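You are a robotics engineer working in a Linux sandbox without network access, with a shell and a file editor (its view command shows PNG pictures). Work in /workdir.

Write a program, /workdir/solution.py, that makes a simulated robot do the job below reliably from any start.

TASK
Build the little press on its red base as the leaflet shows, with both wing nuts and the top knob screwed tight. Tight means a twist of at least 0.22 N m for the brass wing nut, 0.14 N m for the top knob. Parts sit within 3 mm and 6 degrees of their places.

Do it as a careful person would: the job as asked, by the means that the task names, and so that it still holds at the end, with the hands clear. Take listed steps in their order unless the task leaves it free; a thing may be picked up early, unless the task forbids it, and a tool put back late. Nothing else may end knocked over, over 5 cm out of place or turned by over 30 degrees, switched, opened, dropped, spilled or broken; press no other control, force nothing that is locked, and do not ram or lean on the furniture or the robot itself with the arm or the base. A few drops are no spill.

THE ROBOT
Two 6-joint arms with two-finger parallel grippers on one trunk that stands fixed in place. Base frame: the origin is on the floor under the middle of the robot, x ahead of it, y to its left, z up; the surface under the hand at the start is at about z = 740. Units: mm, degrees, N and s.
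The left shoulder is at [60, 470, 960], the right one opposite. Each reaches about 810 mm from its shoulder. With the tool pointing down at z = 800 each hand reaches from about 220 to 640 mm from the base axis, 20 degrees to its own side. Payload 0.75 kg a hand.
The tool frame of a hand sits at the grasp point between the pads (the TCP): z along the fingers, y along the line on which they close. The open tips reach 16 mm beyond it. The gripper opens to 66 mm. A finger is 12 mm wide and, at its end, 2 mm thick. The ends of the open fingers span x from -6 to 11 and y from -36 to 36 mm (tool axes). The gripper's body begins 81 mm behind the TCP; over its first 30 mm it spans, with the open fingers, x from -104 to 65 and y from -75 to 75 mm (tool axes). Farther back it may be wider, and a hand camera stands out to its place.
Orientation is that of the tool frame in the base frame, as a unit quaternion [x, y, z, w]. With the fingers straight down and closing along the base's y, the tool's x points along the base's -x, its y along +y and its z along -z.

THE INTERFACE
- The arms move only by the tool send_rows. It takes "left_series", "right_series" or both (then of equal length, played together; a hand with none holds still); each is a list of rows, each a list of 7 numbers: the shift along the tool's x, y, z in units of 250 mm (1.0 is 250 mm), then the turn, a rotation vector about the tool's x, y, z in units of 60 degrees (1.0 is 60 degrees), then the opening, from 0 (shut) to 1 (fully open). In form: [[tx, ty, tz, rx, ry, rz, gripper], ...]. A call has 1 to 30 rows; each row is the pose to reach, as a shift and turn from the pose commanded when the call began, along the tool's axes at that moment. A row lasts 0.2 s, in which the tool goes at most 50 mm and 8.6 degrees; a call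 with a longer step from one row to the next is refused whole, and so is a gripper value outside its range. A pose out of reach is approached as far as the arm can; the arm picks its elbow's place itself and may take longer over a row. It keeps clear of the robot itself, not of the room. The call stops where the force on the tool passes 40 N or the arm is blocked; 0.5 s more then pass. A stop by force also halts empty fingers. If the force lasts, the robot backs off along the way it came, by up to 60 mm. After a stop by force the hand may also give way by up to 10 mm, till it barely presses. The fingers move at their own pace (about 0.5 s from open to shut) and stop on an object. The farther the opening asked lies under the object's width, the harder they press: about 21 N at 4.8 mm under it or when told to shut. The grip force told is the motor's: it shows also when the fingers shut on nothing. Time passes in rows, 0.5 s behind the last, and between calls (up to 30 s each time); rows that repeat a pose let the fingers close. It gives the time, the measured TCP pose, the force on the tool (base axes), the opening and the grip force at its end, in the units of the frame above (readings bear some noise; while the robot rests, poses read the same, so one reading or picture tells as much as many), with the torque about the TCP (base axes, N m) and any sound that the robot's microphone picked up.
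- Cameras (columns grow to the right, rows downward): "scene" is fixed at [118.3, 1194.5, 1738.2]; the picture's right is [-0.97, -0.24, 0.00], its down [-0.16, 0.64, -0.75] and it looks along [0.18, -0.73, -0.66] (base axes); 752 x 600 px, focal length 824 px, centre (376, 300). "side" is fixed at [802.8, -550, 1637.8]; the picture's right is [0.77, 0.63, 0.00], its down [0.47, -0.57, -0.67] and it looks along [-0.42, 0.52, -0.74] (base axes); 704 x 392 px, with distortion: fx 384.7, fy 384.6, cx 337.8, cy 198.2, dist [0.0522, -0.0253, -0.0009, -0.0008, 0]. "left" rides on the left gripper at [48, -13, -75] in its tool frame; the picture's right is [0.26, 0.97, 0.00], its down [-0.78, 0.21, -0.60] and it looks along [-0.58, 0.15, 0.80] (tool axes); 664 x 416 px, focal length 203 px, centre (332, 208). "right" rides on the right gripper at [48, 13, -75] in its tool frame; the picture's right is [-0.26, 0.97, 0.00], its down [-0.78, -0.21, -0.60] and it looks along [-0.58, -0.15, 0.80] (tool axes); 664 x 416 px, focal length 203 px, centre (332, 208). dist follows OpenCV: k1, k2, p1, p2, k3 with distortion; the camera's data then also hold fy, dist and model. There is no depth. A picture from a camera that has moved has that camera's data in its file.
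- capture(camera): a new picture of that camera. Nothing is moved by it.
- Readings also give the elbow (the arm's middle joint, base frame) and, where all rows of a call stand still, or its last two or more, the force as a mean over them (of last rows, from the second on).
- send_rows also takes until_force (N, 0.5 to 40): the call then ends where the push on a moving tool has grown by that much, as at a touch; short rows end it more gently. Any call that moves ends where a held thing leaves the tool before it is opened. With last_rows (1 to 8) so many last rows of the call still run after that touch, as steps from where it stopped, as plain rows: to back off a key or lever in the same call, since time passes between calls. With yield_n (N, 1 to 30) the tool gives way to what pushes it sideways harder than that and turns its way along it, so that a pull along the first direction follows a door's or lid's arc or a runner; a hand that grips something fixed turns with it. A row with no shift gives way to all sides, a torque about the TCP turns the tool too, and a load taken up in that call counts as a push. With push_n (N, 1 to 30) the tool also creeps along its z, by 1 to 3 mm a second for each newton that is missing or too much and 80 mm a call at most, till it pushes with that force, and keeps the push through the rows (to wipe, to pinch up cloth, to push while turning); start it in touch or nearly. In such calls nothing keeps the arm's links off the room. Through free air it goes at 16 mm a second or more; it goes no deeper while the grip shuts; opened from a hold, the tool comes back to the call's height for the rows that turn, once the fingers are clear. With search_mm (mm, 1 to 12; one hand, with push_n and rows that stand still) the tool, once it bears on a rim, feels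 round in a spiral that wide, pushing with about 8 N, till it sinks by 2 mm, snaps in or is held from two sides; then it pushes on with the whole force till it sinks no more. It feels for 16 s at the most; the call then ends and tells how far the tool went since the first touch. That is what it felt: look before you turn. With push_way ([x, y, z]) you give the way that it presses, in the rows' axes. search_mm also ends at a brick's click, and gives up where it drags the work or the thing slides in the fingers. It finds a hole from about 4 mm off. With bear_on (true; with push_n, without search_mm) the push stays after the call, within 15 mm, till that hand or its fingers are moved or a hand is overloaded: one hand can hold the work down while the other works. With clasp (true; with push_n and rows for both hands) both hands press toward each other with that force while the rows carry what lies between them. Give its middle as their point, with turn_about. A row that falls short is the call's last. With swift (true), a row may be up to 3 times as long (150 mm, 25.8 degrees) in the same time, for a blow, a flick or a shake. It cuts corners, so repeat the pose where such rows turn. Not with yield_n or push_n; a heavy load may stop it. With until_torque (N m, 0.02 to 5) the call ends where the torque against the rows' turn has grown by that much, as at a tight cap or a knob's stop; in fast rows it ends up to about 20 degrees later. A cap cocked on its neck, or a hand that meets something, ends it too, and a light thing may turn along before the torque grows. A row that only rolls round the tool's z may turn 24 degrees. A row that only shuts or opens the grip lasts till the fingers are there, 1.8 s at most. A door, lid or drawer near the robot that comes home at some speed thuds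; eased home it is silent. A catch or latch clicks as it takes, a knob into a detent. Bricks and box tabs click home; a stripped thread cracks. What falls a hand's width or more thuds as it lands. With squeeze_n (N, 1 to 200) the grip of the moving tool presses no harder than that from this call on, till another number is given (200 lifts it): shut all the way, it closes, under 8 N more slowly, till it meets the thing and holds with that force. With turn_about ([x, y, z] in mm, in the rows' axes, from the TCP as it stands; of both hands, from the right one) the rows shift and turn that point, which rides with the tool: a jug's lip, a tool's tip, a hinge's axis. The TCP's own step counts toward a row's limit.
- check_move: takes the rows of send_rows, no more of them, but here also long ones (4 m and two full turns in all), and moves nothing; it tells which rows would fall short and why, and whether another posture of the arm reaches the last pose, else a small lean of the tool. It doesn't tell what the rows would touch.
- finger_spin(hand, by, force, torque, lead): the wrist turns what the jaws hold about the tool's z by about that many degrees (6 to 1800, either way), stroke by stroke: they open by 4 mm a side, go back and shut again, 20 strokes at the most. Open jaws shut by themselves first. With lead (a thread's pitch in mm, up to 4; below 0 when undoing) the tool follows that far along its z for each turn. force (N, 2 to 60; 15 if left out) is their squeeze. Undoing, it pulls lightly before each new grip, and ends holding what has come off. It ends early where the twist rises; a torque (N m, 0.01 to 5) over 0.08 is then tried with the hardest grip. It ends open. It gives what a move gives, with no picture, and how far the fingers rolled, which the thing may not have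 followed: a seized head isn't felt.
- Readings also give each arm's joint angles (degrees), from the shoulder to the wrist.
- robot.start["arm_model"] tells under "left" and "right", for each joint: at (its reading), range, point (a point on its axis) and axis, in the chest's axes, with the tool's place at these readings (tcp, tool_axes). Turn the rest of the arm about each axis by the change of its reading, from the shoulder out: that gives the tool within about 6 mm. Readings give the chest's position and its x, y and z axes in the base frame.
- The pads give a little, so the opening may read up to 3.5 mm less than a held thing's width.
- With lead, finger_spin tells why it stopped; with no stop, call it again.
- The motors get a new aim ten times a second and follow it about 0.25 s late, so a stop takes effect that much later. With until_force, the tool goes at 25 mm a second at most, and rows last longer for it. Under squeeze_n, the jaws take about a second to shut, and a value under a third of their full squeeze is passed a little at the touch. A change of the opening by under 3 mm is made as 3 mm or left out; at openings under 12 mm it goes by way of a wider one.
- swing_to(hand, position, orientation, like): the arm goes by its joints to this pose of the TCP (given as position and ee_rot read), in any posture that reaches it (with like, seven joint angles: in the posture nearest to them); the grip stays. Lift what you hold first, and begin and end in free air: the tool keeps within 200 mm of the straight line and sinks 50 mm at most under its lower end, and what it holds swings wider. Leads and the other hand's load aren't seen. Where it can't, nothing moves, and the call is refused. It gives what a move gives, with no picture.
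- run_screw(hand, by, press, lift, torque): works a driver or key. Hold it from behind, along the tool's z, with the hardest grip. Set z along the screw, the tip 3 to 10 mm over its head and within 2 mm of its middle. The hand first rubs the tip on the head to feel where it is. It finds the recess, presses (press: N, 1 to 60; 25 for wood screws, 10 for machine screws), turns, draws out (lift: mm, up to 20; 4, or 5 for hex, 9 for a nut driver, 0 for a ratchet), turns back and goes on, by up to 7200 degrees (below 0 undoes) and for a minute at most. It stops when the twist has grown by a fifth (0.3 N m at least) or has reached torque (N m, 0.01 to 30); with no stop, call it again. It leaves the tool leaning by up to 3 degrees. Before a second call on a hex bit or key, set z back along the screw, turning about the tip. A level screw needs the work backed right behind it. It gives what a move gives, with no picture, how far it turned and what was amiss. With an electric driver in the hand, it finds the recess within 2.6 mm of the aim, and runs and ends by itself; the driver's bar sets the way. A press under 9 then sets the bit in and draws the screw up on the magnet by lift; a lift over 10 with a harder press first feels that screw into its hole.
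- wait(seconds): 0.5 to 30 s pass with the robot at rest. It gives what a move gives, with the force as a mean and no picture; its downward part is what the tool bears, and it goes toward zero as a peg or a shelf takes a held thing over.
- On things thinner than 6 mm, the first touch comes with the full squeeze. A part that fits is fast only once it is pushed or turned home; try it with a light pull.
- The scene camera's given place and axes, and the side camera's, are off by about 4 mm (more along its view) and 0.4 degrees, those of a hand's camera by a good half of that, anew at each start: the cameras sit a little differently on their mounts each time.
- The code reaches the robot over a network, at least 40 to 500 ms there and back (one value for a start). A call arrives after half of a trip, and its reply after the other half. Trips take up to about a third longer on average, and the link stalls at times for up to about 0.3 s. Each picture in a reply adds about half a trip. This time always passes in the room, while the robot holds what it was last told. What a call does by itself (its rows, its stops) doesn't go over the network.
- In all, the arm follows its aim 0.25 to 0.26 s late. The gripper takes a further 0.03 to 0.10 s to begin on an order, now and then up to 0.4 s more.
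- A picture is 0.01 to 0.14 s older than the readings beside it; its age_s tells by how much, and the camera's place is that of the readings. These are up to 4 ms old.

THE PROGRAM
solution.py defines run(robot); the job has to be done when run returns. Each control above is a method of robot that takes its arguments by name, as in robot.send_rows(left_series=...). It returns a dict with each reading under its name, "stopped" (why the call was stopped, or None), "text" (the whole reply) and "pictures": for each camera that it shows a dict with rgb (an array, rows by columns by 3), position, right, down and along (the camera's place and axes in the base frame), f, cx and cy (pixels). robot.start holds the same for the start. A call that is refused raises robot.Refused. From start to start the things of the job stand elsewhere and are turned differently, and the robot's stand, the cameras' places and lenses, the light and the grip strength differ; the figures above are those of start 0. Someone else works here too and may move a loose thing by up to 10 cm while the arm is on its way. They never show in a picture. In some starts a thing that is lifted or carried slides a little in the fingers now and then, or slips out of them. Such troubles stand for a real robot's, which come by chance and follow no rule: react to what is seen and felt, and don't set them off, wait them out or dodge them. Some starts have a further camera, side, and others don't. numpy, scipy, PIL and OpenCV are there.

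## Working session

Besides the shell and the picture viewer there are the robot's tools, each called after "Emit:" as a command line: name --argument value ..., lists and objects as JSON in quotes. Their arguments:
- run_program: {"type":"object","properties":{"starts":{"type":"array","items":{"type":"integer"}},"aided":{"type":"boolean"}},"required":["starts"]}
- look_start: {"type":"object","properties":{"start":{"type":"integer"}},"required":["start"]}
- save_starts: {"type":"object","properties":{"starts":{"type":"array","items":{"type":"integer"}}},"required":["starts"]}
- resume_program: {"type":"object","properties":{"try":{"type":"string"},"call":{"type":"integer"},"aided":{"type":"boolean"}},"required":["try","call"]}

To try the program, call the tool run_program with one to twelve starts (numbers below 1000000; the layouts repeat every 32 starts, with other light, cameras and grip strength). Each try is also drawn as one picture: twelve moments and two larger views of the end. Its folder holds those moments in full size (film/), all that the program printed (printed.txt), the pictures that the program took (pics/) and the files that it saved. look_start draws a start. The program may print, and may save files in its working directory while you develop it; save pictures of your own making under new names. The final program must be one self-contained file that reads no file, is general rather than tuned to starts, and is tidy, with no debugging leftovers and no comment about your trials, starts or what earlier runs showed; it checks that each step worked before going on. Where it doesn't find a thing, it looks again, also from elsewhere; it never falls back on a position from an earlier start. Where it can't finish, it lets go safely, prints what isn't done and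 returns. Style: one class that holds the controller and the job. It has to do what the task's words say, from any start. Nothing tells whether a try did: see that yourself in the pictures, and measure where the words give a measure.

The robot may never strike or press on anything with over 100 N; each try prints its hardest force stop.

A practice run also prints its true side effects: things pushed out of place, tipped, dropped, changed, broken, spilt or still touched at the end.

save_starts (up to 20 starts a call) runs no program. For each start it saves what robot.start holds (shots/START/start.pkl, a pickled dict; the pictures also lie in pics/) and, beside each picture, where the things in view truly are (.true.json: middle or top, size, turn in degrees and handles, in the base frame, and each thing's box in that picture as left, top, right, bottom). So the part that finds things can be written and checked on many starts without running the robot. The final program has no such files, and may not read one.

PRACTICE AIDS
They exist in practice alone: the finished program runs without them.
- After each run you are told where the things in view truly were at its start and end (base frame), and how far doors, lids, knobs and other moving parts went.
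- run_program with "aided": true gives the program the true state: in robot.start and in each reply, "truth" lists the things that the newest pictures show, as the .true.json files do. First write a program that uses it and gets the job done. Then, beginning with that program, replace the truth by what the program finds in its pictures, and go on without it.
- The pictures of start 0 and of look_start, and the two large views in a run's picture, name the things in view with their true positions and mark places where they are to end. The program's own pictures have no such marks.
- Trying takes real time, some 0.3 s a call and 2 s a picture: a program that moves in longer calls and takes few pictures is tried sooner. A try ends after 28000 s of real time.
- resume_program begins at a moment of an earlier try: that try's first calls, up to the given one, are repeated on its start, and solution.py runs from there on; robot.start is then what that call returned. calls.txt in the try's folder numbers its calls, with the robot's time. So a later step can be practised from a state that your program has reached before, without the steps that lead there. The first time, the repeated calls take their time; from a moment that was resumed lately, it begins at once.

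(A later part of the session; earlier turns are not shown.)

```bash
cd /workdir/dev; cat src/60_control.py; cat src/70_job.py
```

```text
# ------------------------------------------------------------------ the controller and the job

PARKED = np.array([28.0, -28, 113, 0, 95, 0])
SURVEY = np.array([[-30.0, 15, 80, 0, 100, 0], [-45, 15, 80, 0, 40, -150], [-15, 0, 110, 0, 40, -150],
                   [15, 0, 95, 0, 55, -150]])
ELSEWHERE = np.array([[0, 0, 0, 0, 0, 0], [8, 0, 0, 0, 8, 55], [-6, -12, 16, 0, 5, 110]])
TIGHT = {'nut': 0.36, 'knob': 0.24}
MOST_SETBACKS = 24
MOST_MOVES = 70


class PressBuilder:
    """Drives the two arms through the job. A step that does not work raises RuntimeError."""

    def __init__(self, robot):
        self.robot = robot
        self.arms = [self.make_arm(side, robot.start) for side in ('left', 'right')]
        self.cameras = [camera for camera in ('scene', 'side') if camera in robot.start['pictures']]
        self.base = self.leaflet = None
        self.parts, self.mistakes = [], []
        self.shunned = {name: np.zeros((2, len(kind.grasps))) for name, kind in KINDS.items()}

    # -------------------------------------------------------------- arms and their calibration

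    @staticmethod
    def read_pose(reply, side):
        pose = shift(*reply[side + '_position'])
        pose[:3, :3] = Rotation.from_quat(reply[side + '_ee_rot']).as_matrix()
        return pose

    def make_arm(self, side, start):
        shoulder = shift(*np.add(start['chest position'], start['arm_model'][side]['point'][1]))
        tool, picture, gap = self.read_pose(start, side), start['pictures'][side], start[side + '_finger_gap']
        given_mount = inverse(tool) @ given_pose(picture)
        mount = fit_mount(picture, given_mount, gap)
        joints, sign = backward(inverse(shoulder) @ tool), np.sign(shoulder[1, 3])
        return SimpleNamespace(
            side=side, mirror=np.array([sign, 1, 1, sign, 1, sign]), shoulder=shoulder, given_mount=given_mount,
            seen_mount=mount, stand=shoulder, offsets=np.zeros(6), mount=mount, errors=np.zeros(15), sightings=[],
            joints=joints, aim=joints + joint_play(joints)[0], gap=gap, opening=1.0, reply=start,
            held=None, grip=None, plan=None, parked=False, free_force=3.5)

    def calibrate(self, arm):
        """Fits the joints' zeros, the arm's stand and the camera's turn to all sightings of the base."""
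        joints, seen, weights = (np.array(column) for column in zip(*arm.sightings))
        usual = np.array([1.5, 1.5, 1.5, 3, 2, 2, 7, 7, 5, .5, .5, .1, .2, .2, .2])

        def misfit(errors):
            arm.offsets, arm.stand = errors[:6], arm.shoulder @ from_twist(errors[6:12])
            arm.mount = shift(*FINGERTIP) @ from_twist(np.r_[0, 0, 0, errors[12:]]) @ shift(*-FINGERTIP) @ arm.seen_mount
            gaps = to_twist(inverse(self.base) @ tool_pose(arm, joints) @ arm.mount @ seen)
            gaps = np.einsum('nij,nj->ni', weights, gaps)
            return np.r_[(gaps / (1 + np.square(gaps).sum(1, keepdims=True) / 200) ** 0.25).ravel(), errors / usual]

        arm.errors = least_squares(misfit, arm.errors, x_scale=usual, max_nfev=20).x
        misfit(arm.errors)

    def sight_base(self, arm, view):
        """Measures the base in a hand's picture and refines that arm's calibration with it."""
        known = len(arm.sightings) >= 3
        fit = fit_base(view, self.base, spread(20, 20, 20, 5, 5, 5), 8 if known else 50,
                       reaches=(4, 3, 2, 2) if known else (10, 7, 5, 3, 2, 2))
        if fit.quality > 0.4 and fit.weight > 200:
            seen = inverse(view.pose) @ fit.pose
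            lever = carry_over(inverse(seen))
            doubt = inverse(fit.knowledge + 1e-3 * np.eye(6)) + lever @ spread(.4, .4, .4, .1, .1, .1) @ lever.T
            arm.sightings.append((arm.joints, seen, inverse(np.linalg.cholesky(doubt))))
            self.calibrate(arm)
        return fit

    def look_round(self, arms, point, distances, leeway):
        """Yields arms with their pictures of a point, from postures as unlike each other as can be."""
        tools = np.array([shift(*point) @ turn(Z, yaw) @ turn(Y, lean) @ DOWN @ shift(-15, 0, -away)
                          for yaw in range(0, 360, 30) for lean in (-40, -25, -10, 10, 25, 40) for away in distances])
        layers = height_map(self.bodies())
        costs = np.array([station_costs(arm, tools, FULL_GAP, 0, layers, leeway) for arm in arms])
        apart = np.where(costs < 4, 90 - 12 * costs, -np.inf)
        while np.isfinite(apart.max()):
            number, best = np.unravel_index(apart.argmax(), apart.shape)
            arm, joints = arms[number], joints_for(arms[number], tools)
            unlike = np.linalg.norm((joints - joints[best]) * (1, 1, 1, 1, 1, .5), axis=1)
            apart[number] = np.fmin(apart[number], np.where(unlike > 15, unlike - 12 * costs[number], -np.inf))
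            with suppress(RuntimeError):
                self.set_opening(arm, FULL_GAP)
                self.travel(arm, tools[best])
                yield arm, self.look(arm)

    def calibrate_on_base(self, arm):
        for _, view in islice(self.look_round([arm], apply(self.base, (0, 0, 40)), (205, 245), 22), 10):
            self.sight_base(arm, view)
            if len(arm.sightings) >= 5:
                return
        if len(arm.sightings) < 3:
            raise RuntimeError('the base cannot be made out')

    # -------------------------------------------------------------- moving

    def send(self, arm, aims, hold=0, **options):
        """Plays the motors' aims as rows. Returns why the arm stopped short, or None."""
        poses, last = [], arm.aim
        for aim in aims:
            most_turn = 22 if np.allclose(aim[:5], last[:5]) else 8.3
            for count in range(1 + int(abs(aim - last).max() / 90), 200):
                steps = forward(np.linspace(last, aim, count + 1))
                strides = to_twist(inverse(steps[:-1]) @ steps[1:])
                if (np.linalg.norm(strides[:, :3], axis=1).max() < (28 if arm.held else 45)
                        and np.linalg.norm(strides[:, 3:], axis=1).max() < most_turn):
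                    break
            poses += list(steps[1:])
            last = aim
        poses += poses[-1:] * hold
        for first in range(0, len(poses), 30):
            some = np.array(poses[first:first + 30])
            twists = to_twist(inverse(forward(arm.aim)) @ some) / np.repeat([250, 60], 3)
            rows = [[*map(float, twist), float(arm.opening)] for twist in twists]
            arm.reply = self.robot.send_rows(**{arm.side + '_series': rows}, **options)
            arm.gap = arm.reply[arm.side + '_finger_gap']
            arm.joints = backward(inverse(arm.shoulder) @ self.read_pose(arm.reply, arm.side))
            arm.aim = arm.joints.copy() if arm.reply['stopped'] else backward(some[-1])
            if arm.held and arm.gap < arm.plan.width / 2:
                self.forget(arm.held)
                arm.held = None
                raise RuntimeError('it slipped out of the fingers')
            if arm.reply['stopped']:
                return arm.reply['stopped']
        arm.aim = last
        return None

    def drive(self, arm, path, free=True, ease=False, **options):
        """Takes the joints along a path, leading each by the play that its friction leaves.

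        A free arm's miss at the end tells where its motors truly aim. With ease they end
        in the middle of their play, so that the tool pushes on nothing.
        """
        middle, half = joint_play(arm.joints)
        side = np.clip((arm.aim - arm.joints - middle) / half, -1, 1)
        aims, last = [], arm.joints
        for joints in path:
            side = np.clip(side + 4 * (joints - last), -1, 1)
            middle, half = joint_play(joints)
            aims.append(joints + middle + side * half * (not ease))
            last = joints
        if self.send(arm, aims, **options):
            raise RuntimeError('the arm was stopped on its way')
        if free and not ease:
            arm.aim = arm.aim + 0.4 * (arm.joints - last)

    @staticmethod
    def set_opening(arm, gap):
        """Has the fingers go to this gap with the next move."""
        arm.opening = float(np.clip(gap / FULL_GAP, 0, 1))

    def set_gap(self, arm, gap, **options):
        self.set_opening(arm, gap)
        self.send(arm, [arm.aim], **options)

    # -------------------------------------------------------------- screwing

    def driver_pose(self, part, axis_at, gap):
        """The arm and tool pose, as upright as reach allows, from which the wrist can turn a part."""
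        layers, choices = height_map(self.bodies(part)), []
        for arm in self.arms:
            toward = axis_at - arm.shoulder[:3, 3]
            bearing = np.degrees(np.arctan2(toward[1], toward[0]))
            for lean in np.arange(0, 41, 2.0):
                rise = 0.33 * lean if part.kind.name == 'nut' else 0
                tool = shift(*axis_at + (0, 0, rise)) @ turn(Z, bearing) @ turn(Y, -lean) @ DOWN @ shift(z=-10)
                joints = np.tile(joints_for(arm, tool), (9, 1))
                joints[:, 5] = np.linspace(-160, 160, 9)
                if min(room_in_joints(joints[4]), room_in_joints(joints_for(arm, tool @ shift(z=-32))) + 7) > 2:
                    clear = arm_clearance(arm, joints, finger_points(gap) - (0, 0, 8), layers).min()
                    choices.append((lean + 30 * (clear < 0), lean, arm, tool_pose(arm, joints[4])))
        if not choices:
            raise RuntimeError('it is out of reach')
        return min(choices, key=lambda choice: choice[0])[1:]

    def turn_wrist(self, arm, posture, roll, first=False, **options):
        """Rolls the wrist to an angle, with first only once the fingers have moved."""
        self.send(arm, [arm.aim] * first + [np.r_[posture, roll]], **options)
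        return arm.reply['stopped']

    @staticmethod
    def twist(arm):
        """The torque with which the wrist tightens, in N m."""
        return -np.dot(arm.reply[arm.side + '_ft_torque'], tool_pose(arm)[:3, Z])

    def take_over(self, arm, tool, part, seat, gap, roll):
        """Brings the open fingers round a part on its stud. Returns the motors' aims but for the roll."""
        self.set_opening(arm, gap)
        tool = tool @ turn(Z, roll)
        self.travel(arm, tool @ shift(z=-32))
        view = self.look(arm)
        self.sight_seat(view, part, seat, part.kind.drop)
        error = self.base_error(view, self.bodies()[2:])
        self.slide(arm, error @ tool @ shift(z=-8))
        self.settle(arm, error @ tool, 1.0, 1.5, np.array([0, 0, 10.0]))
        return arm.aim[:5].copy()

    def tighten(self, arm, posture, target, last):
        """Rolls on in small steps while the twist grows. Returns the greatest twist."""
        twists = [0.0]
        while arm.aim[5] < last and sum(twists[-2:]) < 2 * target and twists[-1] < target + 0.06:
            self.turn_wrist(arm, posture, arm.aim[5] + 3.5)
            twists.append(self.twist(arm))
            if len(twists) > 7 and max(twists[-4:]) < 0.12:
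                break
        return max(np.convolve(twists + [0], (0.5, 0.5), 'valid').max(), twists[-1] - 0.06)

    def screw_nut(self, part, seat):
        """Runs a wing nut down with the fingers set like a fork beside its boss, and tightens it."""
        lean, arm, tool = self.driver_pose(part, seat[:3, 3] + (0, 0, 11), 56)
        wings = yaw_of(inverse(tool) @ part.pose)
        posture = self.take_over(arm, tool, part, seat, 56, wrap(wings + 75, 180) - 75)
        free = yaw_of(inverse(tool) @ part.pose)
        for _ in range(20):
            start = wrap(free + 75, 180) - 75
            part.turned += 180
            self.set_opening(arm, 56)
            self.turn_wrist(arm, posture, start, True)
            self.set_opening(arm, 26)
            self.turn_wrist(arm, posture, max(start, min(start + 60, -70)), True)
            while arm.aim[5] < 100 and self.turn_wrist(arm, posture, 105, until_torque=0.12):
                if self.tighten(arm, posture, TIGHT['nut'], 166) >= TIGHT['nut']:
                    self.turn_wrist(arm, posture, arm.joints[5] - 12)
                    return arm
            free = arm.joints[5] - 50
            self.turn_wrist(arm, posture, arm.joints[5] - 8)
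        raise RuntimeError('it does not come tight')

    def screw_knob(self, part, seat):
        """Runs the knob down in a light grip, which slips when it seats, and tightens it in a hard one."""
        lean, arm, tool = self.driver_pose(part, seat[:3, 3] + (0, 0, 20), 40)
        swing = np.interp(lean, (6, 20), (150, 45))
        posture = self.take_over(arm, tool, part, seat, 40, -swing)
        turns = 5.0
        for _ in range(12):
            for _ in range(round(turns * 180 / swing)):
                self.stroke(arm, posture, -swing, 8)
                self.turn_wrist(arm, posture, swing)
                part.turned += 2 * swing
            turns = 0.8
            self.stroke(arm, posture, -30, 200)
            if self.tighten(arm, posture, TIGHT['knob'], 45) >= TIGHT['knob']:
                self.set_gap(arm, 40)
                return arm
        self.set_gap(arm, 40)
        raise RuntimeError('it does not come tight')

    def stroke(self, arm, posture, roll, squeeze):
        """Lets go of the knob, rolls back and grips it anew."""
        self.set_opening(arm, 40)
        self.turn_wrist(arm, posture, roll, True, squeeze_n=200)
        self.set_gap(arm, 0, squeeze_n=squeeze)

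    def screw_down(self, part):
        seat = self.base @ part.kind.seats[part.seat]
        arm = (self.screw_nut if part.kind.name == 'nut' else self.screw_knob)(part, seat)
        self.back_off(arm, 40)
        if part.turned < 0.6 * 360 * part.kind.drop / part.kind.pitch:
            raise RuntimeError('it binds before its seat')
        self.check_seat(arm, part, seat)
        part.done = True

    # -------------------------------------------------------------- planning

    def loose(self, kind):
        return [part for part in self.parts if part.kind is kind and part.seat is None]

    def open_seats(self, kind):
        taken = [part.seat for part in self.parts if part.kind is kind]
        return [number for number in range(len(kind.seats)) if number not in taken]

    def start_costs(self, part, layers):
        kind = part.kind
        costs = grasp_costs(self.arms, kind, levelled(part)[None], kind.spare, 15, layers)[0]
        return costs + kind.costs + self.shunned[kind.name]

    def plan_direct(self, part, number, layers):
        """The best move that takes a part straight to a seat."""
        goals, at_goals = goal_costs(self.arms, part.kind, self.base @ part.kind.seats[number], layers)
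        upright = 0 if tilt_of(part.pose) < 12 else np.inf
        plan = plan_leg(self.arms, part, self.start_costs(part, layers), goals, goals, at_goals + upright)
        plan.seat = number
        return plan

    def plan_relay(self, parts, number, press):
        """The best move that sets one of the parts down where it can be taken on to a seat of this press."""
        kind = parts[0].kind
        _, at_goals = goal_costs(self.arms, kind, self.base @ kind.seats[number], height_map(press))
        layers = height_map(self.bodies() + press)
        relays = relay_costs(self.arms, kind, at_goals, layers, all(tilt_of(part.pose) < 12 for part in parts))
        return cheapest(plan_leg(self.arms, part, self.start_costs(part, height_map(self.bodies(part))), *relays)
                        for part in parts)

    def plan_fitting(self, kind):
        """The next move for a part of this kind, toward the seat that is hardest to get at."""
        press = self.bodies(*[part for part in self.parts if part.seat is None])
        layers = height_map(press)
        at_seats = {number: goal_costs(self.arms, kind, self.base @ kind.seats[number], layers)[1].min()
                    for number in self.open_seats(kind)}
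        number = max(at_seats, key=at_seats.get)
        best = cheapest(self.plan_direct(part, number, height_map(self.bodies(part))) for part in self.loose(kind))
        if best.cost > at_seats[number] + RELAY_COST + 1:
            best = cheapest([best, self.plan_relay(self.loose(kind), number, press)])
        if not np.isfinite(best.cost):
            raise RuntimeError('no grasp can be found for it')
        return best

    def plan_ahead(self, kind):
        """A move that sets aside a part of a later step which the growing press would shut in, or None."""
        kinds = list(KINDS.values())
        for step in range(list(KINDS).index(kind.name) + 1, len(kinds)):
            press = [(earlier.shape, self.base @ seat) for earlier in kinds[:step] for seat in earlier.seats]
            gone = [part for part in self.parts if part.kind.name in list(KINDS)[:step]]
            for part in self.loose(kinds[step]):
                then = self.start_costs(part, height_map(self.bodies(part, *gone) + press)).min()
                if then > 8 and then > self.start_costs(part, height_map(self.bodies(part))).min() + 4:
                    plan = self.plan_relay([part], 0, press + self.bodies(*self.parts))
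                    if plan.cost < 40:
                        return plan
        return None

    def shun(self, plan):
        """Makes a grasp that has failed, and those like it, dearer."""
        kind = plan.part.kind
        apart = to_twist(inverse(plan.grasp) @ kind.grasps)
        like = np.exp(-np.square(apart / np.repeat([15, 25], 3)).sum(1))
        self.shunned[kind.name][[arm is plan.arm for arm in self.arms]] += 2.5 * like

    # -------------------------------------------------------------- the job

    def get_bearings(self):
        views = [make_view(picture, given_pose(picture)) for picture in self.robot.start['pictures'].values()]
        for arm in self.arms:
            self.park(arm)
        fixed = self.fixed_views()
        self.base = find_base(fixed)
        if self.base is None:
            self.base = find_base(views + fixed + [self.look(arm) for arm in self.arms])
        if self.base is None:
            self.base = find_base(self.survey(0))
        if self.base is None:
            raise RuntimeError('the base is nowhere to be seen')
        self.leaflet = self.base @ shift(225)
        self.leaflet = next(pose for pose in (find_leaflet(self.set_right(fixed) or fixed, self.base), self.leaflet)
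                            if pose is not None)
        for arm in self.arms:
            self.calibrate_on_base(arm)
        self.take_stock()

    def undone(self):
        """The kinds of part that are not yet all in place, in the leaflet's order."""
        return [kind for kind in KINDS.values()
                if sum(part.kind is kind and part.done for part in self.parts) < len(kind.seats)]

    def advance(self, kind):
        """Makes the next move of the step for this kind of part."""
        for part in self.parts:
            if part.seat is not None and not part.done:
                return self.screw_down(part)
        if not self.loose(kind):
            raise RuntimeError('it is nowhere to be seen')
        plan = self.plan_ahead(kind) or self.plan_fitting(kind)
        try:
            if self.pick_up(plan):
                (self.relay if plan.seat is None else self.fit_in)(plan)
        except RuntimeError:
            if any(part is plan.part for part in self.parts):
                self.shun(plan)
            raise

    def withdraw(self):
        """Puts back what the hands hold and takes them clear."""
        for arm in self.arms:
            if arm.held:
                with suppress(RuntimeError):
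                    self.slide(arm, shift(z=arm.held.kind.entry + 15) @ tool_pose(arm))
            if arm.held:
                self.put_aside(arm)
            if not arm.parked:
                with suppress(RuntimeError):
                    if not arm.held and arm.opening == 0:
                        self.set_gap(arm, arm.gap + 10, squeeze_n=200)
                    self.back_off(arm, 40)
                self.park(arm)

    def build(self):
        self.get_bearings()
        setbacks = 0
        for _ in range(MOST_MOVES):
            if not self.undone() or setbacks > MOST_SETBACKS:
                return
            kind = self.undone()[0]
            try:
                self.advance(kind)
            except RuntimeError as trouble:
                print(f'{kind.name}: {trouble}')
                setbacks += 1
                self.withdraw()
                self.take_stock()

    def run(self):
        try:
            self.build()
        except (RuntimeError, self.robot.Refused) as trouble:
            print(f'Cannot go on: {trouble}')
        with suppress(RuntimeError, self.robot.Refused):
            self.withdraw()
        names = [kind.name for kind in self.undone()]
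        print('Not done: ' + ', '.join(names) if names else 'The press is built.')


def run(robot):
    PressBuilder(robot).run()
```

```bash
cd /workdir/dev; cat src/65_hands.py
```

```text
    def bodies(self, *without):
        """The shapes and poses of all that stands on the table."""
        fixed = [(SHAPES[name], pose) for name, pose in (('base', self.base), ('leaflet', self.leaflet))
                 if pose is not None]
        away = (*without, *(arm.held for arm in self.arms))
        return fixed + [(part.kind.shape, part.pose) for part in self.parts if all(part is not it for it in away)]

    def forget(self, part):
        self.mistakes.append((part.kind, apply(part.pose, part.kind.middle)[:2]))
        self.parts = [other for other in self.parts if other is not part]

    def travel(self, arm, tool):
        """Takes the tool to a pose through free air, with the other arm out of the way."""
        for other in self.arms:
            if other is not arm:
                self.park(other)
        self.go_round(arm, joints_for(arm, tool))

    def park(self, arm):
        if not arm.parked:
            self.go_round(arm, PARKED * arm.mirror)
            arm.parked = True

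    @staticmethod
    def outline(arm):
        """Points on the fingers and on what they hold."""
        points = finger_points(max(arm.gap, arm.opening * FULL_GAP))
        return np.vstack([points, apply(arm.grip, arm.held.kind.points)]) if arm.held else points

    def go_round(self, arm, joints):
        path = room_in_joints(joints) > -8 and find_path(arm, joints, self.outline(arm), height_map(self.bodies()))
        if not path:
            raise RuntimeError('there is no free way')
        arm.parked = False
        self.drive(arm, path, hold=1)

    def slide(self, arm, *goals):
        """Takes the tool through poses along straight lines."""
        path = [arm.joints]
        for goal in goals:
            path += list(straight(arm, tool_pose(arm, path[-1]), goal))
        self.drive(arm, path[1:])

    def stand_off(self, arm, tool, away):
        """A tool pose drawn back along its axis, or upward where there is more room that way."""
        ways = [away * np.array(way) for way in (-tool[:3, Z], (0, 0, 1), -tool[:3, Z] / 2)]
        tools = np.array([shift(*way) @ tool for way in ways])
        joints = joints_for(arm, tools)
        clear = arm_clearance(arm, np.nan_to_num(joints), self.outline(arm), height_map(self.bodies()))
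        return tools[(np.minimum(clear, 6) + np.minimum(room_in_joints(joints) + 5, 0) * 5 - (0, 0.5, 3)).argmax()]

    def back_off(self, arm, away):
        self.slide(arm, self.stand_off(arm, tool_pose(arm), away))

    def nudge(self, arm, ways, twist=0.0, point=FINGERTIP):
        """Shifts a point of the tool by each of the ways in turn, and turns it about the upright.

        The sideways part is left to the wrist, whose joints have the least play.
        """
        aim = forward(arm.aim)
        wrist, lever = apply(aim, -HAND[:3, 3]), aim[:3, :3] @ (point + HAND[:3, 3])
        poses = []
        for way in np.reshape(ways, (-1, 3)):
            spin = (np.radians(twist) * lever + (-way[1], way[0], 0)) / lever[2]
            rise = shift(z=way[2] - np.cross(spin, lever)[2])
            poses.append(rise @ from_twist(np.r_[wrist, np.degrees(spin)]) @ shift(*-wrist) @ aim)
        aims = backward(np.array(poses))
        if np.isnan(aims).any():
            raise RuntimeError('it is out of reach')
        if self.send(arm, aims):
            raise RuntimeError('the arm was stopped on its way')

    @staticmethod
    def miss(arm, goal, point):
        tool = tool_pose(arm)
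        return apply(goal, point) - apply(tool, point), to_twist(goal @ inverse(tool))[3:]

    @staticmethod
    def upward_force(arm):
        return arm.reply[arm.side + '_contact_force'][2]

    def bears(self, arm):
        return self.upward_force(arm) > arm.free_force + 4

    def step_down(self, arm, goal, point, depth):
        """One step down, steered toward goal. Returns how far the tool sank."""
        way, spin = self.miss(arm, goal, point)
        self.nudge(arm, (*np.clip(0.7 * way[:2], -2, 2), -depth), 0.6 * spin[2], point)
        sunk = self.miss(arm, goal, point)[0][2] - way[2]
        if depth > 1 and sunk > 0.7 * depth:
            arm.free_force = np.clip((arm.free_force + self.upward_force(arm)) / 2, 2, 8)
        return sunk

    def settle(self, arm, goal, within, below, point=FINGERTIP):
        """Brings the tool to a pose from above, till a point of it is within so much sideways and in height."""
        touches = 0
        for step in range(14):
            way, spin = self.miss(arm, goal, point)
            aside, loose = np.hypot(*way[:2]), 1 + step / 10 + 0.5 * (touches > 0)
            if (aside < within * loose and abs(spin[2]) < (within + 0.3) * loose
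                    and -below - 2.5 * (touches > 0) < way[2] < below * loose):
                return
            if touches > 1 or not -14 < way[2] < below * loose or aside > 7 or np.linalg.norm(spin) > 3:
                self.slide(arm, *[shift(z=up) @ goal for up in ((16, 7) if way[2] > -14 else (7,))])
                touches = 0
            else:
                depth = max(-0.6 * way[2], 0)
                stuck = self.step_down(arm, goal, point, depth) < 0.5 * depth
                touches = touches + 1 if stuck and self.bears(arm) else 0
        raise RuntimeError('the hand does not come to rest in its place')

    def lower(self, arm, goal, point, slack=0.0):
        """Steers the tool down till it bears on something. Returns how high over goal it stays."""
        while (height := -self.miss(arm, goal, point)[0][2]) > -6 and slack < (3 if self.bears(arm) else 13):
            slack = max(slack + 2.5 - self.step_down(arm, goal, point, 2.5), 0)
        return height

    def wiggle(self, arm, radius, point):
        angles = np.arange(1, 17) * np.pi / 4
        radii = radius * np.minimum(1, np.linspace(0.4, 1.4, 16))
        ways = np.c_[radii * np.cos(angles), radii * np.sin(angles), 0 * angles]
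        self.nudge(arm, np.vstack([ways, np.zeros(3)]), 0, point)

    # -------------------------------------------------------------- looking

    def look(self, arm):
        picture = self.robot.capture(camera=arm.side)['pictures'][arm.side]
        arm.joints = backward(inverse(arm.shoulder) @ given_pose(picture) @ inverse(arm.given_mount))
        view = make_view(picture, tool_pose(arm) @ arm.mount)
        hide_fingers(view, arm.mount, arm.gap)
        return view

    def fixed_view(self, camera):
        picture = self.robot.capture(camera=camera)['pictures'][camera]
        return make_view(picture, given_pose(picture))

    def fixed_views(self):
        """Pictures of the cameras in the room, each set right by the base once that is known."""
        views = [self.fixed_view(camera) for camera in self.cameras]
        return views if self.base is None else self.set_right(views)

    def set_right(self, views):
        sound = []
        for view in views:
            fit = fit_base(view, self.base, spread(10, 10, 4, .3, .3, .3), 25, self.bodies()[2:])
            if fit.quality > 0.25 and fit.weight > 80:
                view.pose = self.base @ inverse(fit.pose) @ view.pose
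                sound.append(view)
        return sound

    def survey(self, round_number):
        """Pictures of the whole table, from other places in each round."""
        views = []
        for arm in self.arms:
            self.set_opening(arm, FULL_GAP)
            for joints in SURVEY + ELSEWHERE[round_number % len(ELSEWHERE)]:
                with suppress(RuntimeError):
                    self.travel(arm, tool_pose(arm, joints * arm.mirror))
                    views.append(self.look(arm))
            self.park(arm)
        return views + self.fixed_views()

    def take_stock(self):
        """Finds the loose parts: those that are still where they were, and the others anew."""
        for round_number in range(len(ELSEWHERE)):
            views = self.survey(round_number)
            if round_number == 0:
                self.leaflet = next(pose for pose in (find_leaflet(views, self.base), self.leaflet) if pose is not None)
                self.parts = [part for part in self.parts if part.seat is not None or self.is_there(part, views)]
            for name in 2 * ('wheel', 'hoop', 'beam', 'stave', 'nut', 'knob', 'plate'):
                while self.missing(KINDS[name]) and self.find_another(KINDS[name], views):
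                    pass
            if not any(map(self.missing, KINDS.values())):
                return

    def is_there(self, part, views):
        others = self.bodies(part)
        fits = [fit_part(view, part.kind, part.pose, spread(1, 1, 1, .5, .5, 1), others)
                for view in nearest_views(views, part.kind, spot_of(part.kind, part.pose), others)]
        return bool(fits) and np.mean([fit.quality for fit in fits]) > 0.35

    def missing(self, kind):
        return len(kind.seats) - sum(part.kind is kind for part in self.parts)

    def find_another(self, kind, views):
        """Adds the likeliest part of this kind that the pictures show on the table. Returns whether there is one."""
        best, most = None, 0.0
        for place, score in islice(likely_places(views, kind.name, self.bodies()), 4):
            score *= 0.6 ** sum(other is kind and np.linalg.norm(at - place) < 20 for other, at in self.mistakes)
            if 0.7 * score > most:
                pose, quality = identify(views, kind, place, self.bodies())
                middles = [apply(part.pose, part.kind.middle) - apply(pose, kind.middle) for part in self.parts]
                if quality > 0.28 and quality * score > most and all(np.linalg.norm(way) > 12 for way in middles):
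                    best, most = pose, quality * score
        if most:
            self.parts.append(SimpleNamespace(kind=kind, pose=best, seat=None, done=False, turned=0.0))
        return most > 0

    def measure(self, view, part, guesses, slides, doubt):
        """Fits a part to a picture, from its present pose and from the likeliest of the guesses."""
        others = self.bodies(part)
        fit = fit_part(view, part.kind, part.pose, doubt, others)
        for guess in search_shape([view], part.kind.shape, guesses, slides, others)[:2]:
            if np.abs(to_twist(inverse(fit.pose) @ guess)).max() > 2:
                other = fit_part(view, part.kind, guess, 4 * doubt, others)
                swing = tilt_of(inverse(part.pose) @ other.pose)
                if other.sound and other.quality > fit.quality + 0.03 + swing / 120:
                    fit = other
        if fit.sound:
            part.pose = fit.pose
        return fit

    def measure_lying(self, arm, part, reach):
        """Measures a part that has been lying about, in whichever way it may have come to lie."""
        view, kind = self.look(arm), part.kind
        fit = self.measure(view, part, [part.pose], level_slides(reach, 1.5), spread(2, 2, 1, 1, 1, 4))
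        other, = fit_resting([view], kind, spot_of(kind, part.pose), reach, self.bodies(part))
        if other.sound and other.quality > fit.quality + 0.03:
            part.pose = other.pose
        elif not fit.sound:
            self.forget(part)
            raise RuntimeError('it is not where it was')

    def measure_held(self, arm, view, *grips):
        """Measures how a part sits in the fingers, in which it may have slid or swung."""
        part, tool = arm.held, tool_pose(arm)
        part.pose = tool @ arm.grip
        swings = np.r_[turn(Y, np.arange(-24, 25, 8)), turn(X, np.array([-18, -12, -6, 6, 12, 18]))]
        guesses = [*shift(*PAD) @ swings @ shift(*-PAD) @ arm.grip, *grips]
        lever = np.kron(np.eye(2), part.pose[:3, :3]) @ carry_over(inverse(arm.grip) @ shift(*PAD))
        doubt = lever @ spread(1.5, .15, 1.5, .7, 1.5, .2 + arm.plan.width / 50) @ lever.T
        self.measure(view, part, tool @ np.array(guesses), level_slides(6, 1) @ tool[:3, [X, Z, Y]].T, doubt)
        arm.grip = inverse(tool) @ part.pose

    def base_error(self, view, others):
        """The move that takes the base from where it is to where this picture has it."""
        fit = fit_shape(view, SHAPES['base'], self.base, spread(.7, .7, .7, .15, .15, .15), others, (3, 2, 2))
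        return fit.pose @ inverse(self.base) if fit.quality > 0.3 else np.eye(4)

    def sight_seat(self, view, part, place, rise=0):
        """Whether a picture shows a part at its place in the press; it is then taken to be there."""
        error = self.base_error(view, self.bodies()[2:])
        fit = fit_seated(view, part.kind, error @ place, rise, self.bodies(part))
        off = to_twist(inverse(error @ place) @ fit.pose)
        if fit.sound and np.linalg.norm(off[:2]) < 2.5 and tilt_of(fit.pose) < 5:
            part.pose = place @ shift(z=off[2] * (rise > 0)) @ turn(Z, yaw_of(inverse(place) @ fit.pose) * part.kind.round)
            return True
        return False

    def check_seat(self, arm, part, place, rise=0):
        """Makes sure that a part is at its place, looking from elsewhere if need be, or finds how it lies instead."""
        views = [self.look(arm)]
        others = self.look_round(self.arms, apply(place, part.kind.middle), (80, 110), 8)
        while not self.sight_seat(views[-1], part, place, rise):
            if len(views) == 3 or (more := next(others, None)) is None:
                guesses = [shift(z=up) @ place for up in (0, 6, 12)]
                if not any([self.measure(view, part, guesses, level_slides(8, 1), spread(2, 2, 3, 3, 3, 4)).sound
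                            for view in views]):
                    self.forget(part)
                raise RuntimeError('it does not sit right')
            views.append(more[1])

    # -------------------------------------------------------------- taking and setting down

    @staticmethod
    def grasp_pose(plan):
        """The tool pose for a grasp on a part as it lies, with the fingertips clear of the table."""
        part, level = plan.part, levelled(plan.part) @ plan.grasp
        tool = shift(*apply(part.pose @ plan.grasp, PAD) - apply(level, PAD)) @ level
        lowest = apply(tool, finger_points(plan.width + part.kind.spare))[:, 2].min()
        return shift(z=max(TABLE_Z + 1.5 - lowest, 0)) @ tool

    def pick_up(self, plan):
        """Takes a part in the planned grasp. Returns False if it lies otherwise than the plan assumed."""
        arm, part, planned = plan.arm, plan.part, self.grasp_pose(plan)
        self.set_opening(arm, FULL_GAP)
        self.travel(arm, self.stand_off(arm, planned, 95 if part.kind.name == 'beam' else 60))
        self.measure_lying(arm, part, 20)
        change = to_twist(inverse(planned) @ self.grasp_pose(plan))
        if np.linalg.norm(change[:3]) > 9 or np.linalg.norm(change[3:]) > 12:
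            return False
        self.set_opening(arm, plan.width + part.kind.spare)
        self.slide(arm, self.stand_off(arm, self.grasp_pose(plan), 25))
        self.measure(self.look(arm), part, [part.pose], level_slides(6, 1), spread(2, 2, .7, .7, .7, 4))
        goal = self.grasp_pose(plan)
        self.settle(arm, goal, 1.0, 2.0)
        if tilt_of(part.pose) > 45 and apply(goal, FINGERTIP)[2] < TABLE_Z + 8:
            self.lower(arm, goal, FINGERTIP)
            self.drive(arm, [arm.joints], ease=True)
        self.set_gap(arm, 0, hold=2)
        if not plan.width - 5 < arm.gap < plan.width + 3 or arm.gap < plan.width / 2:
            self.set_gap(arm, plan.width + part.kind.spare)
            raise RuntimeError('the grip missed')
        untouched = inverse(tool_pose(arm)) @ part.pose
        off = to_twist(shift(*-PAD) @ untouched @ plan.grasp @ shift(*PAD))
        arm.held, arm.plan = part, plan
        arm.grip = shift(*PAD) @ from_twist(off * (1, 0, 1, 1, 1, 0)) @ shift(*-PAD) @ inverse(plan.grasp)
        self.slide(arm, shift(z=18) @ tool_pose(arm))
        self.measure_held(arm, self.look(arm), untouched)
        return True

    @staticmethod
    def tool_for(arm, target):
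        """The tool pose that puts the held part at target; a round part may stay turned as it is."""
        spin = yaw_of(arm.plan.grasp @ arm.grip) if arm.held.kind.round else 0
        return target @ turn(Z, spin) @ inverse(arm.grip)

    def let_go(self, arm, spare):
        part = arm.held
        part.pose = tool_pose(arm) @ arm.grip
        self.drive(arm, [arm.joints], ease=True)
        arm.held, arm.free_force = None, 3.5
        self.set_gap(arm, arm.plan.width + spare, hold=1)
        self.back_off(arm, 85 if part.kind.name == 'beam' else 45)

    def set_down(self, arm, target):
        self.travel(arm, shift(z=25) @ self.tool_for(arm, target))
        self.measure_held(arm, self.look(arm))
        goal = self.tool_for(arm, target)
        self.slide(arm, shift(z=6) @ goal)
        self.lower(arm, goal, arm.grip[:3, 3])
        self.let_go(arm, arm.held.kind.spare)

    def put_aside(self, arm):
        """Sets the held part down on a free spot, as upright as the grip allows."""
        kind, layers = arm.held.kind, height_map(self.bodies())
        puts = np.concatenate([free_spots(kind, layers) @ put for put in kind.stands[:, 0]])
        costs = station_costs(arm, puts @ inverse(arm.grip), arm.plan.width + kind.spare, 15, layers, 8)
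        for best in (costs + tilt_of(puts) / 10).argsort()[:4]:
            with suppress(RuntimeError):
                if arm.held:
                    self.set_down(arm, puts[best])
        if arm.held:
            self.lower(arm, shift(z=TABLE_Z - arm.held.pose[2, 3]) @ tool_pose(arm), FINGERTIP)
            self.let_go(arm, kind.spare)

    def relay(self, plan):
        """Sets the held part down on the table, to be taken again in another grasp."""
        self.set_down(plan.arm, plan.target)
        plan.part.pose = plan.rest
        self.measure_lying(plan.arm, plan.part, 20)

    # -------------------------------------------------------------- fitting parts into the press

    def sight_place(self, arm, target):
        """Looks at the held part and at the base. Returns the tool pose that puts the part at target."""
        view = self.look(arm)
        self.measure_held(arm, view)
        error = self.base_error(view, self.bodies()[2:] + [(arm.held.kind.shape, arm.held.pose)])
        return self.tool_for(arm, error @ target)

    def bring_in(self, plan):
        """Lowers the held part into its place."""
        arm, kind = plan.arm, plan.part.kind
        self.travel(arm, shift(z=kind.entry + 25) @ self.tool_for(arm, plan.target))
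        for _ in range(4):
            goal = self.sight_place(arm, plan.target)
            self.slide(arm, *[shift(z=kind.entry + up) @ goal for up in (20, 11)])
            goal = self.sight_place(arm, plan.target)
            point = apply(arm.grip, kind.foot)
            self.settle(arm, shift(z=kind.entry + 6) @ goal, 0.7, 4, point)
            left = self.lower(arm, goal, point)
            for radius in (2, 3.5):
                if left > 2.5:
                    self.wiggle(arm, radius, point)
                    left = self.lower(arm, goal, point, 2)
            if left < 2.5 and (not kind.pitch or self.catch_thread(arm, point)):
                return
            self.slide(arm, shift(z=kind.entry + 12 - max(left, 0)) @ tool_pose(arm))
        raise RuntimeError('it does not go in')

    def catch_thread(self, arm, point):
        """Gives the held part its first turn on the stud, and tries with a light pull whether it holds."""
        tool = tool_pose(arm)
        axis = apply(tool, point)
        turns = turn(Z, -np.linspace(0, FIRST_TURN, 10)[1:])
        path = joints_for(arm, shift(*axis - (0, 0, 2)) @ turns @ shift(*-axis) @ tool)
        self.drive(arm, path[np.logical_and.accumulate(room_in_joints(path) > -7)], free=False)
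        height = apply(tool_pose(arm), point)[2]
        for _ in range(12):
            self.nudge(arm, (0, 0, 3), 0, point)
            if self.upward_force(arm) < -10:
                return True
            if apply(tool_pose(arm), point)[2] > height + 4:
                break
        return False

    def fit_in(self, plan):
        arm, part, kind = plan.arm, plan.part, plan.part.kind
        self.bring_in(plan)
        self.let_go(arm, kind.spare if kind.pitch else min(kind.spare, 16))
        place = plan.target if kind.pitch else shift(z=-kind.drop) @ plan.target
        part.pose = place
        self.check_seat(arm, part, place)
        part.seat, part.done = plan.seat, not kind.pitch
        self.shunned[kind.name][:] = 0
```

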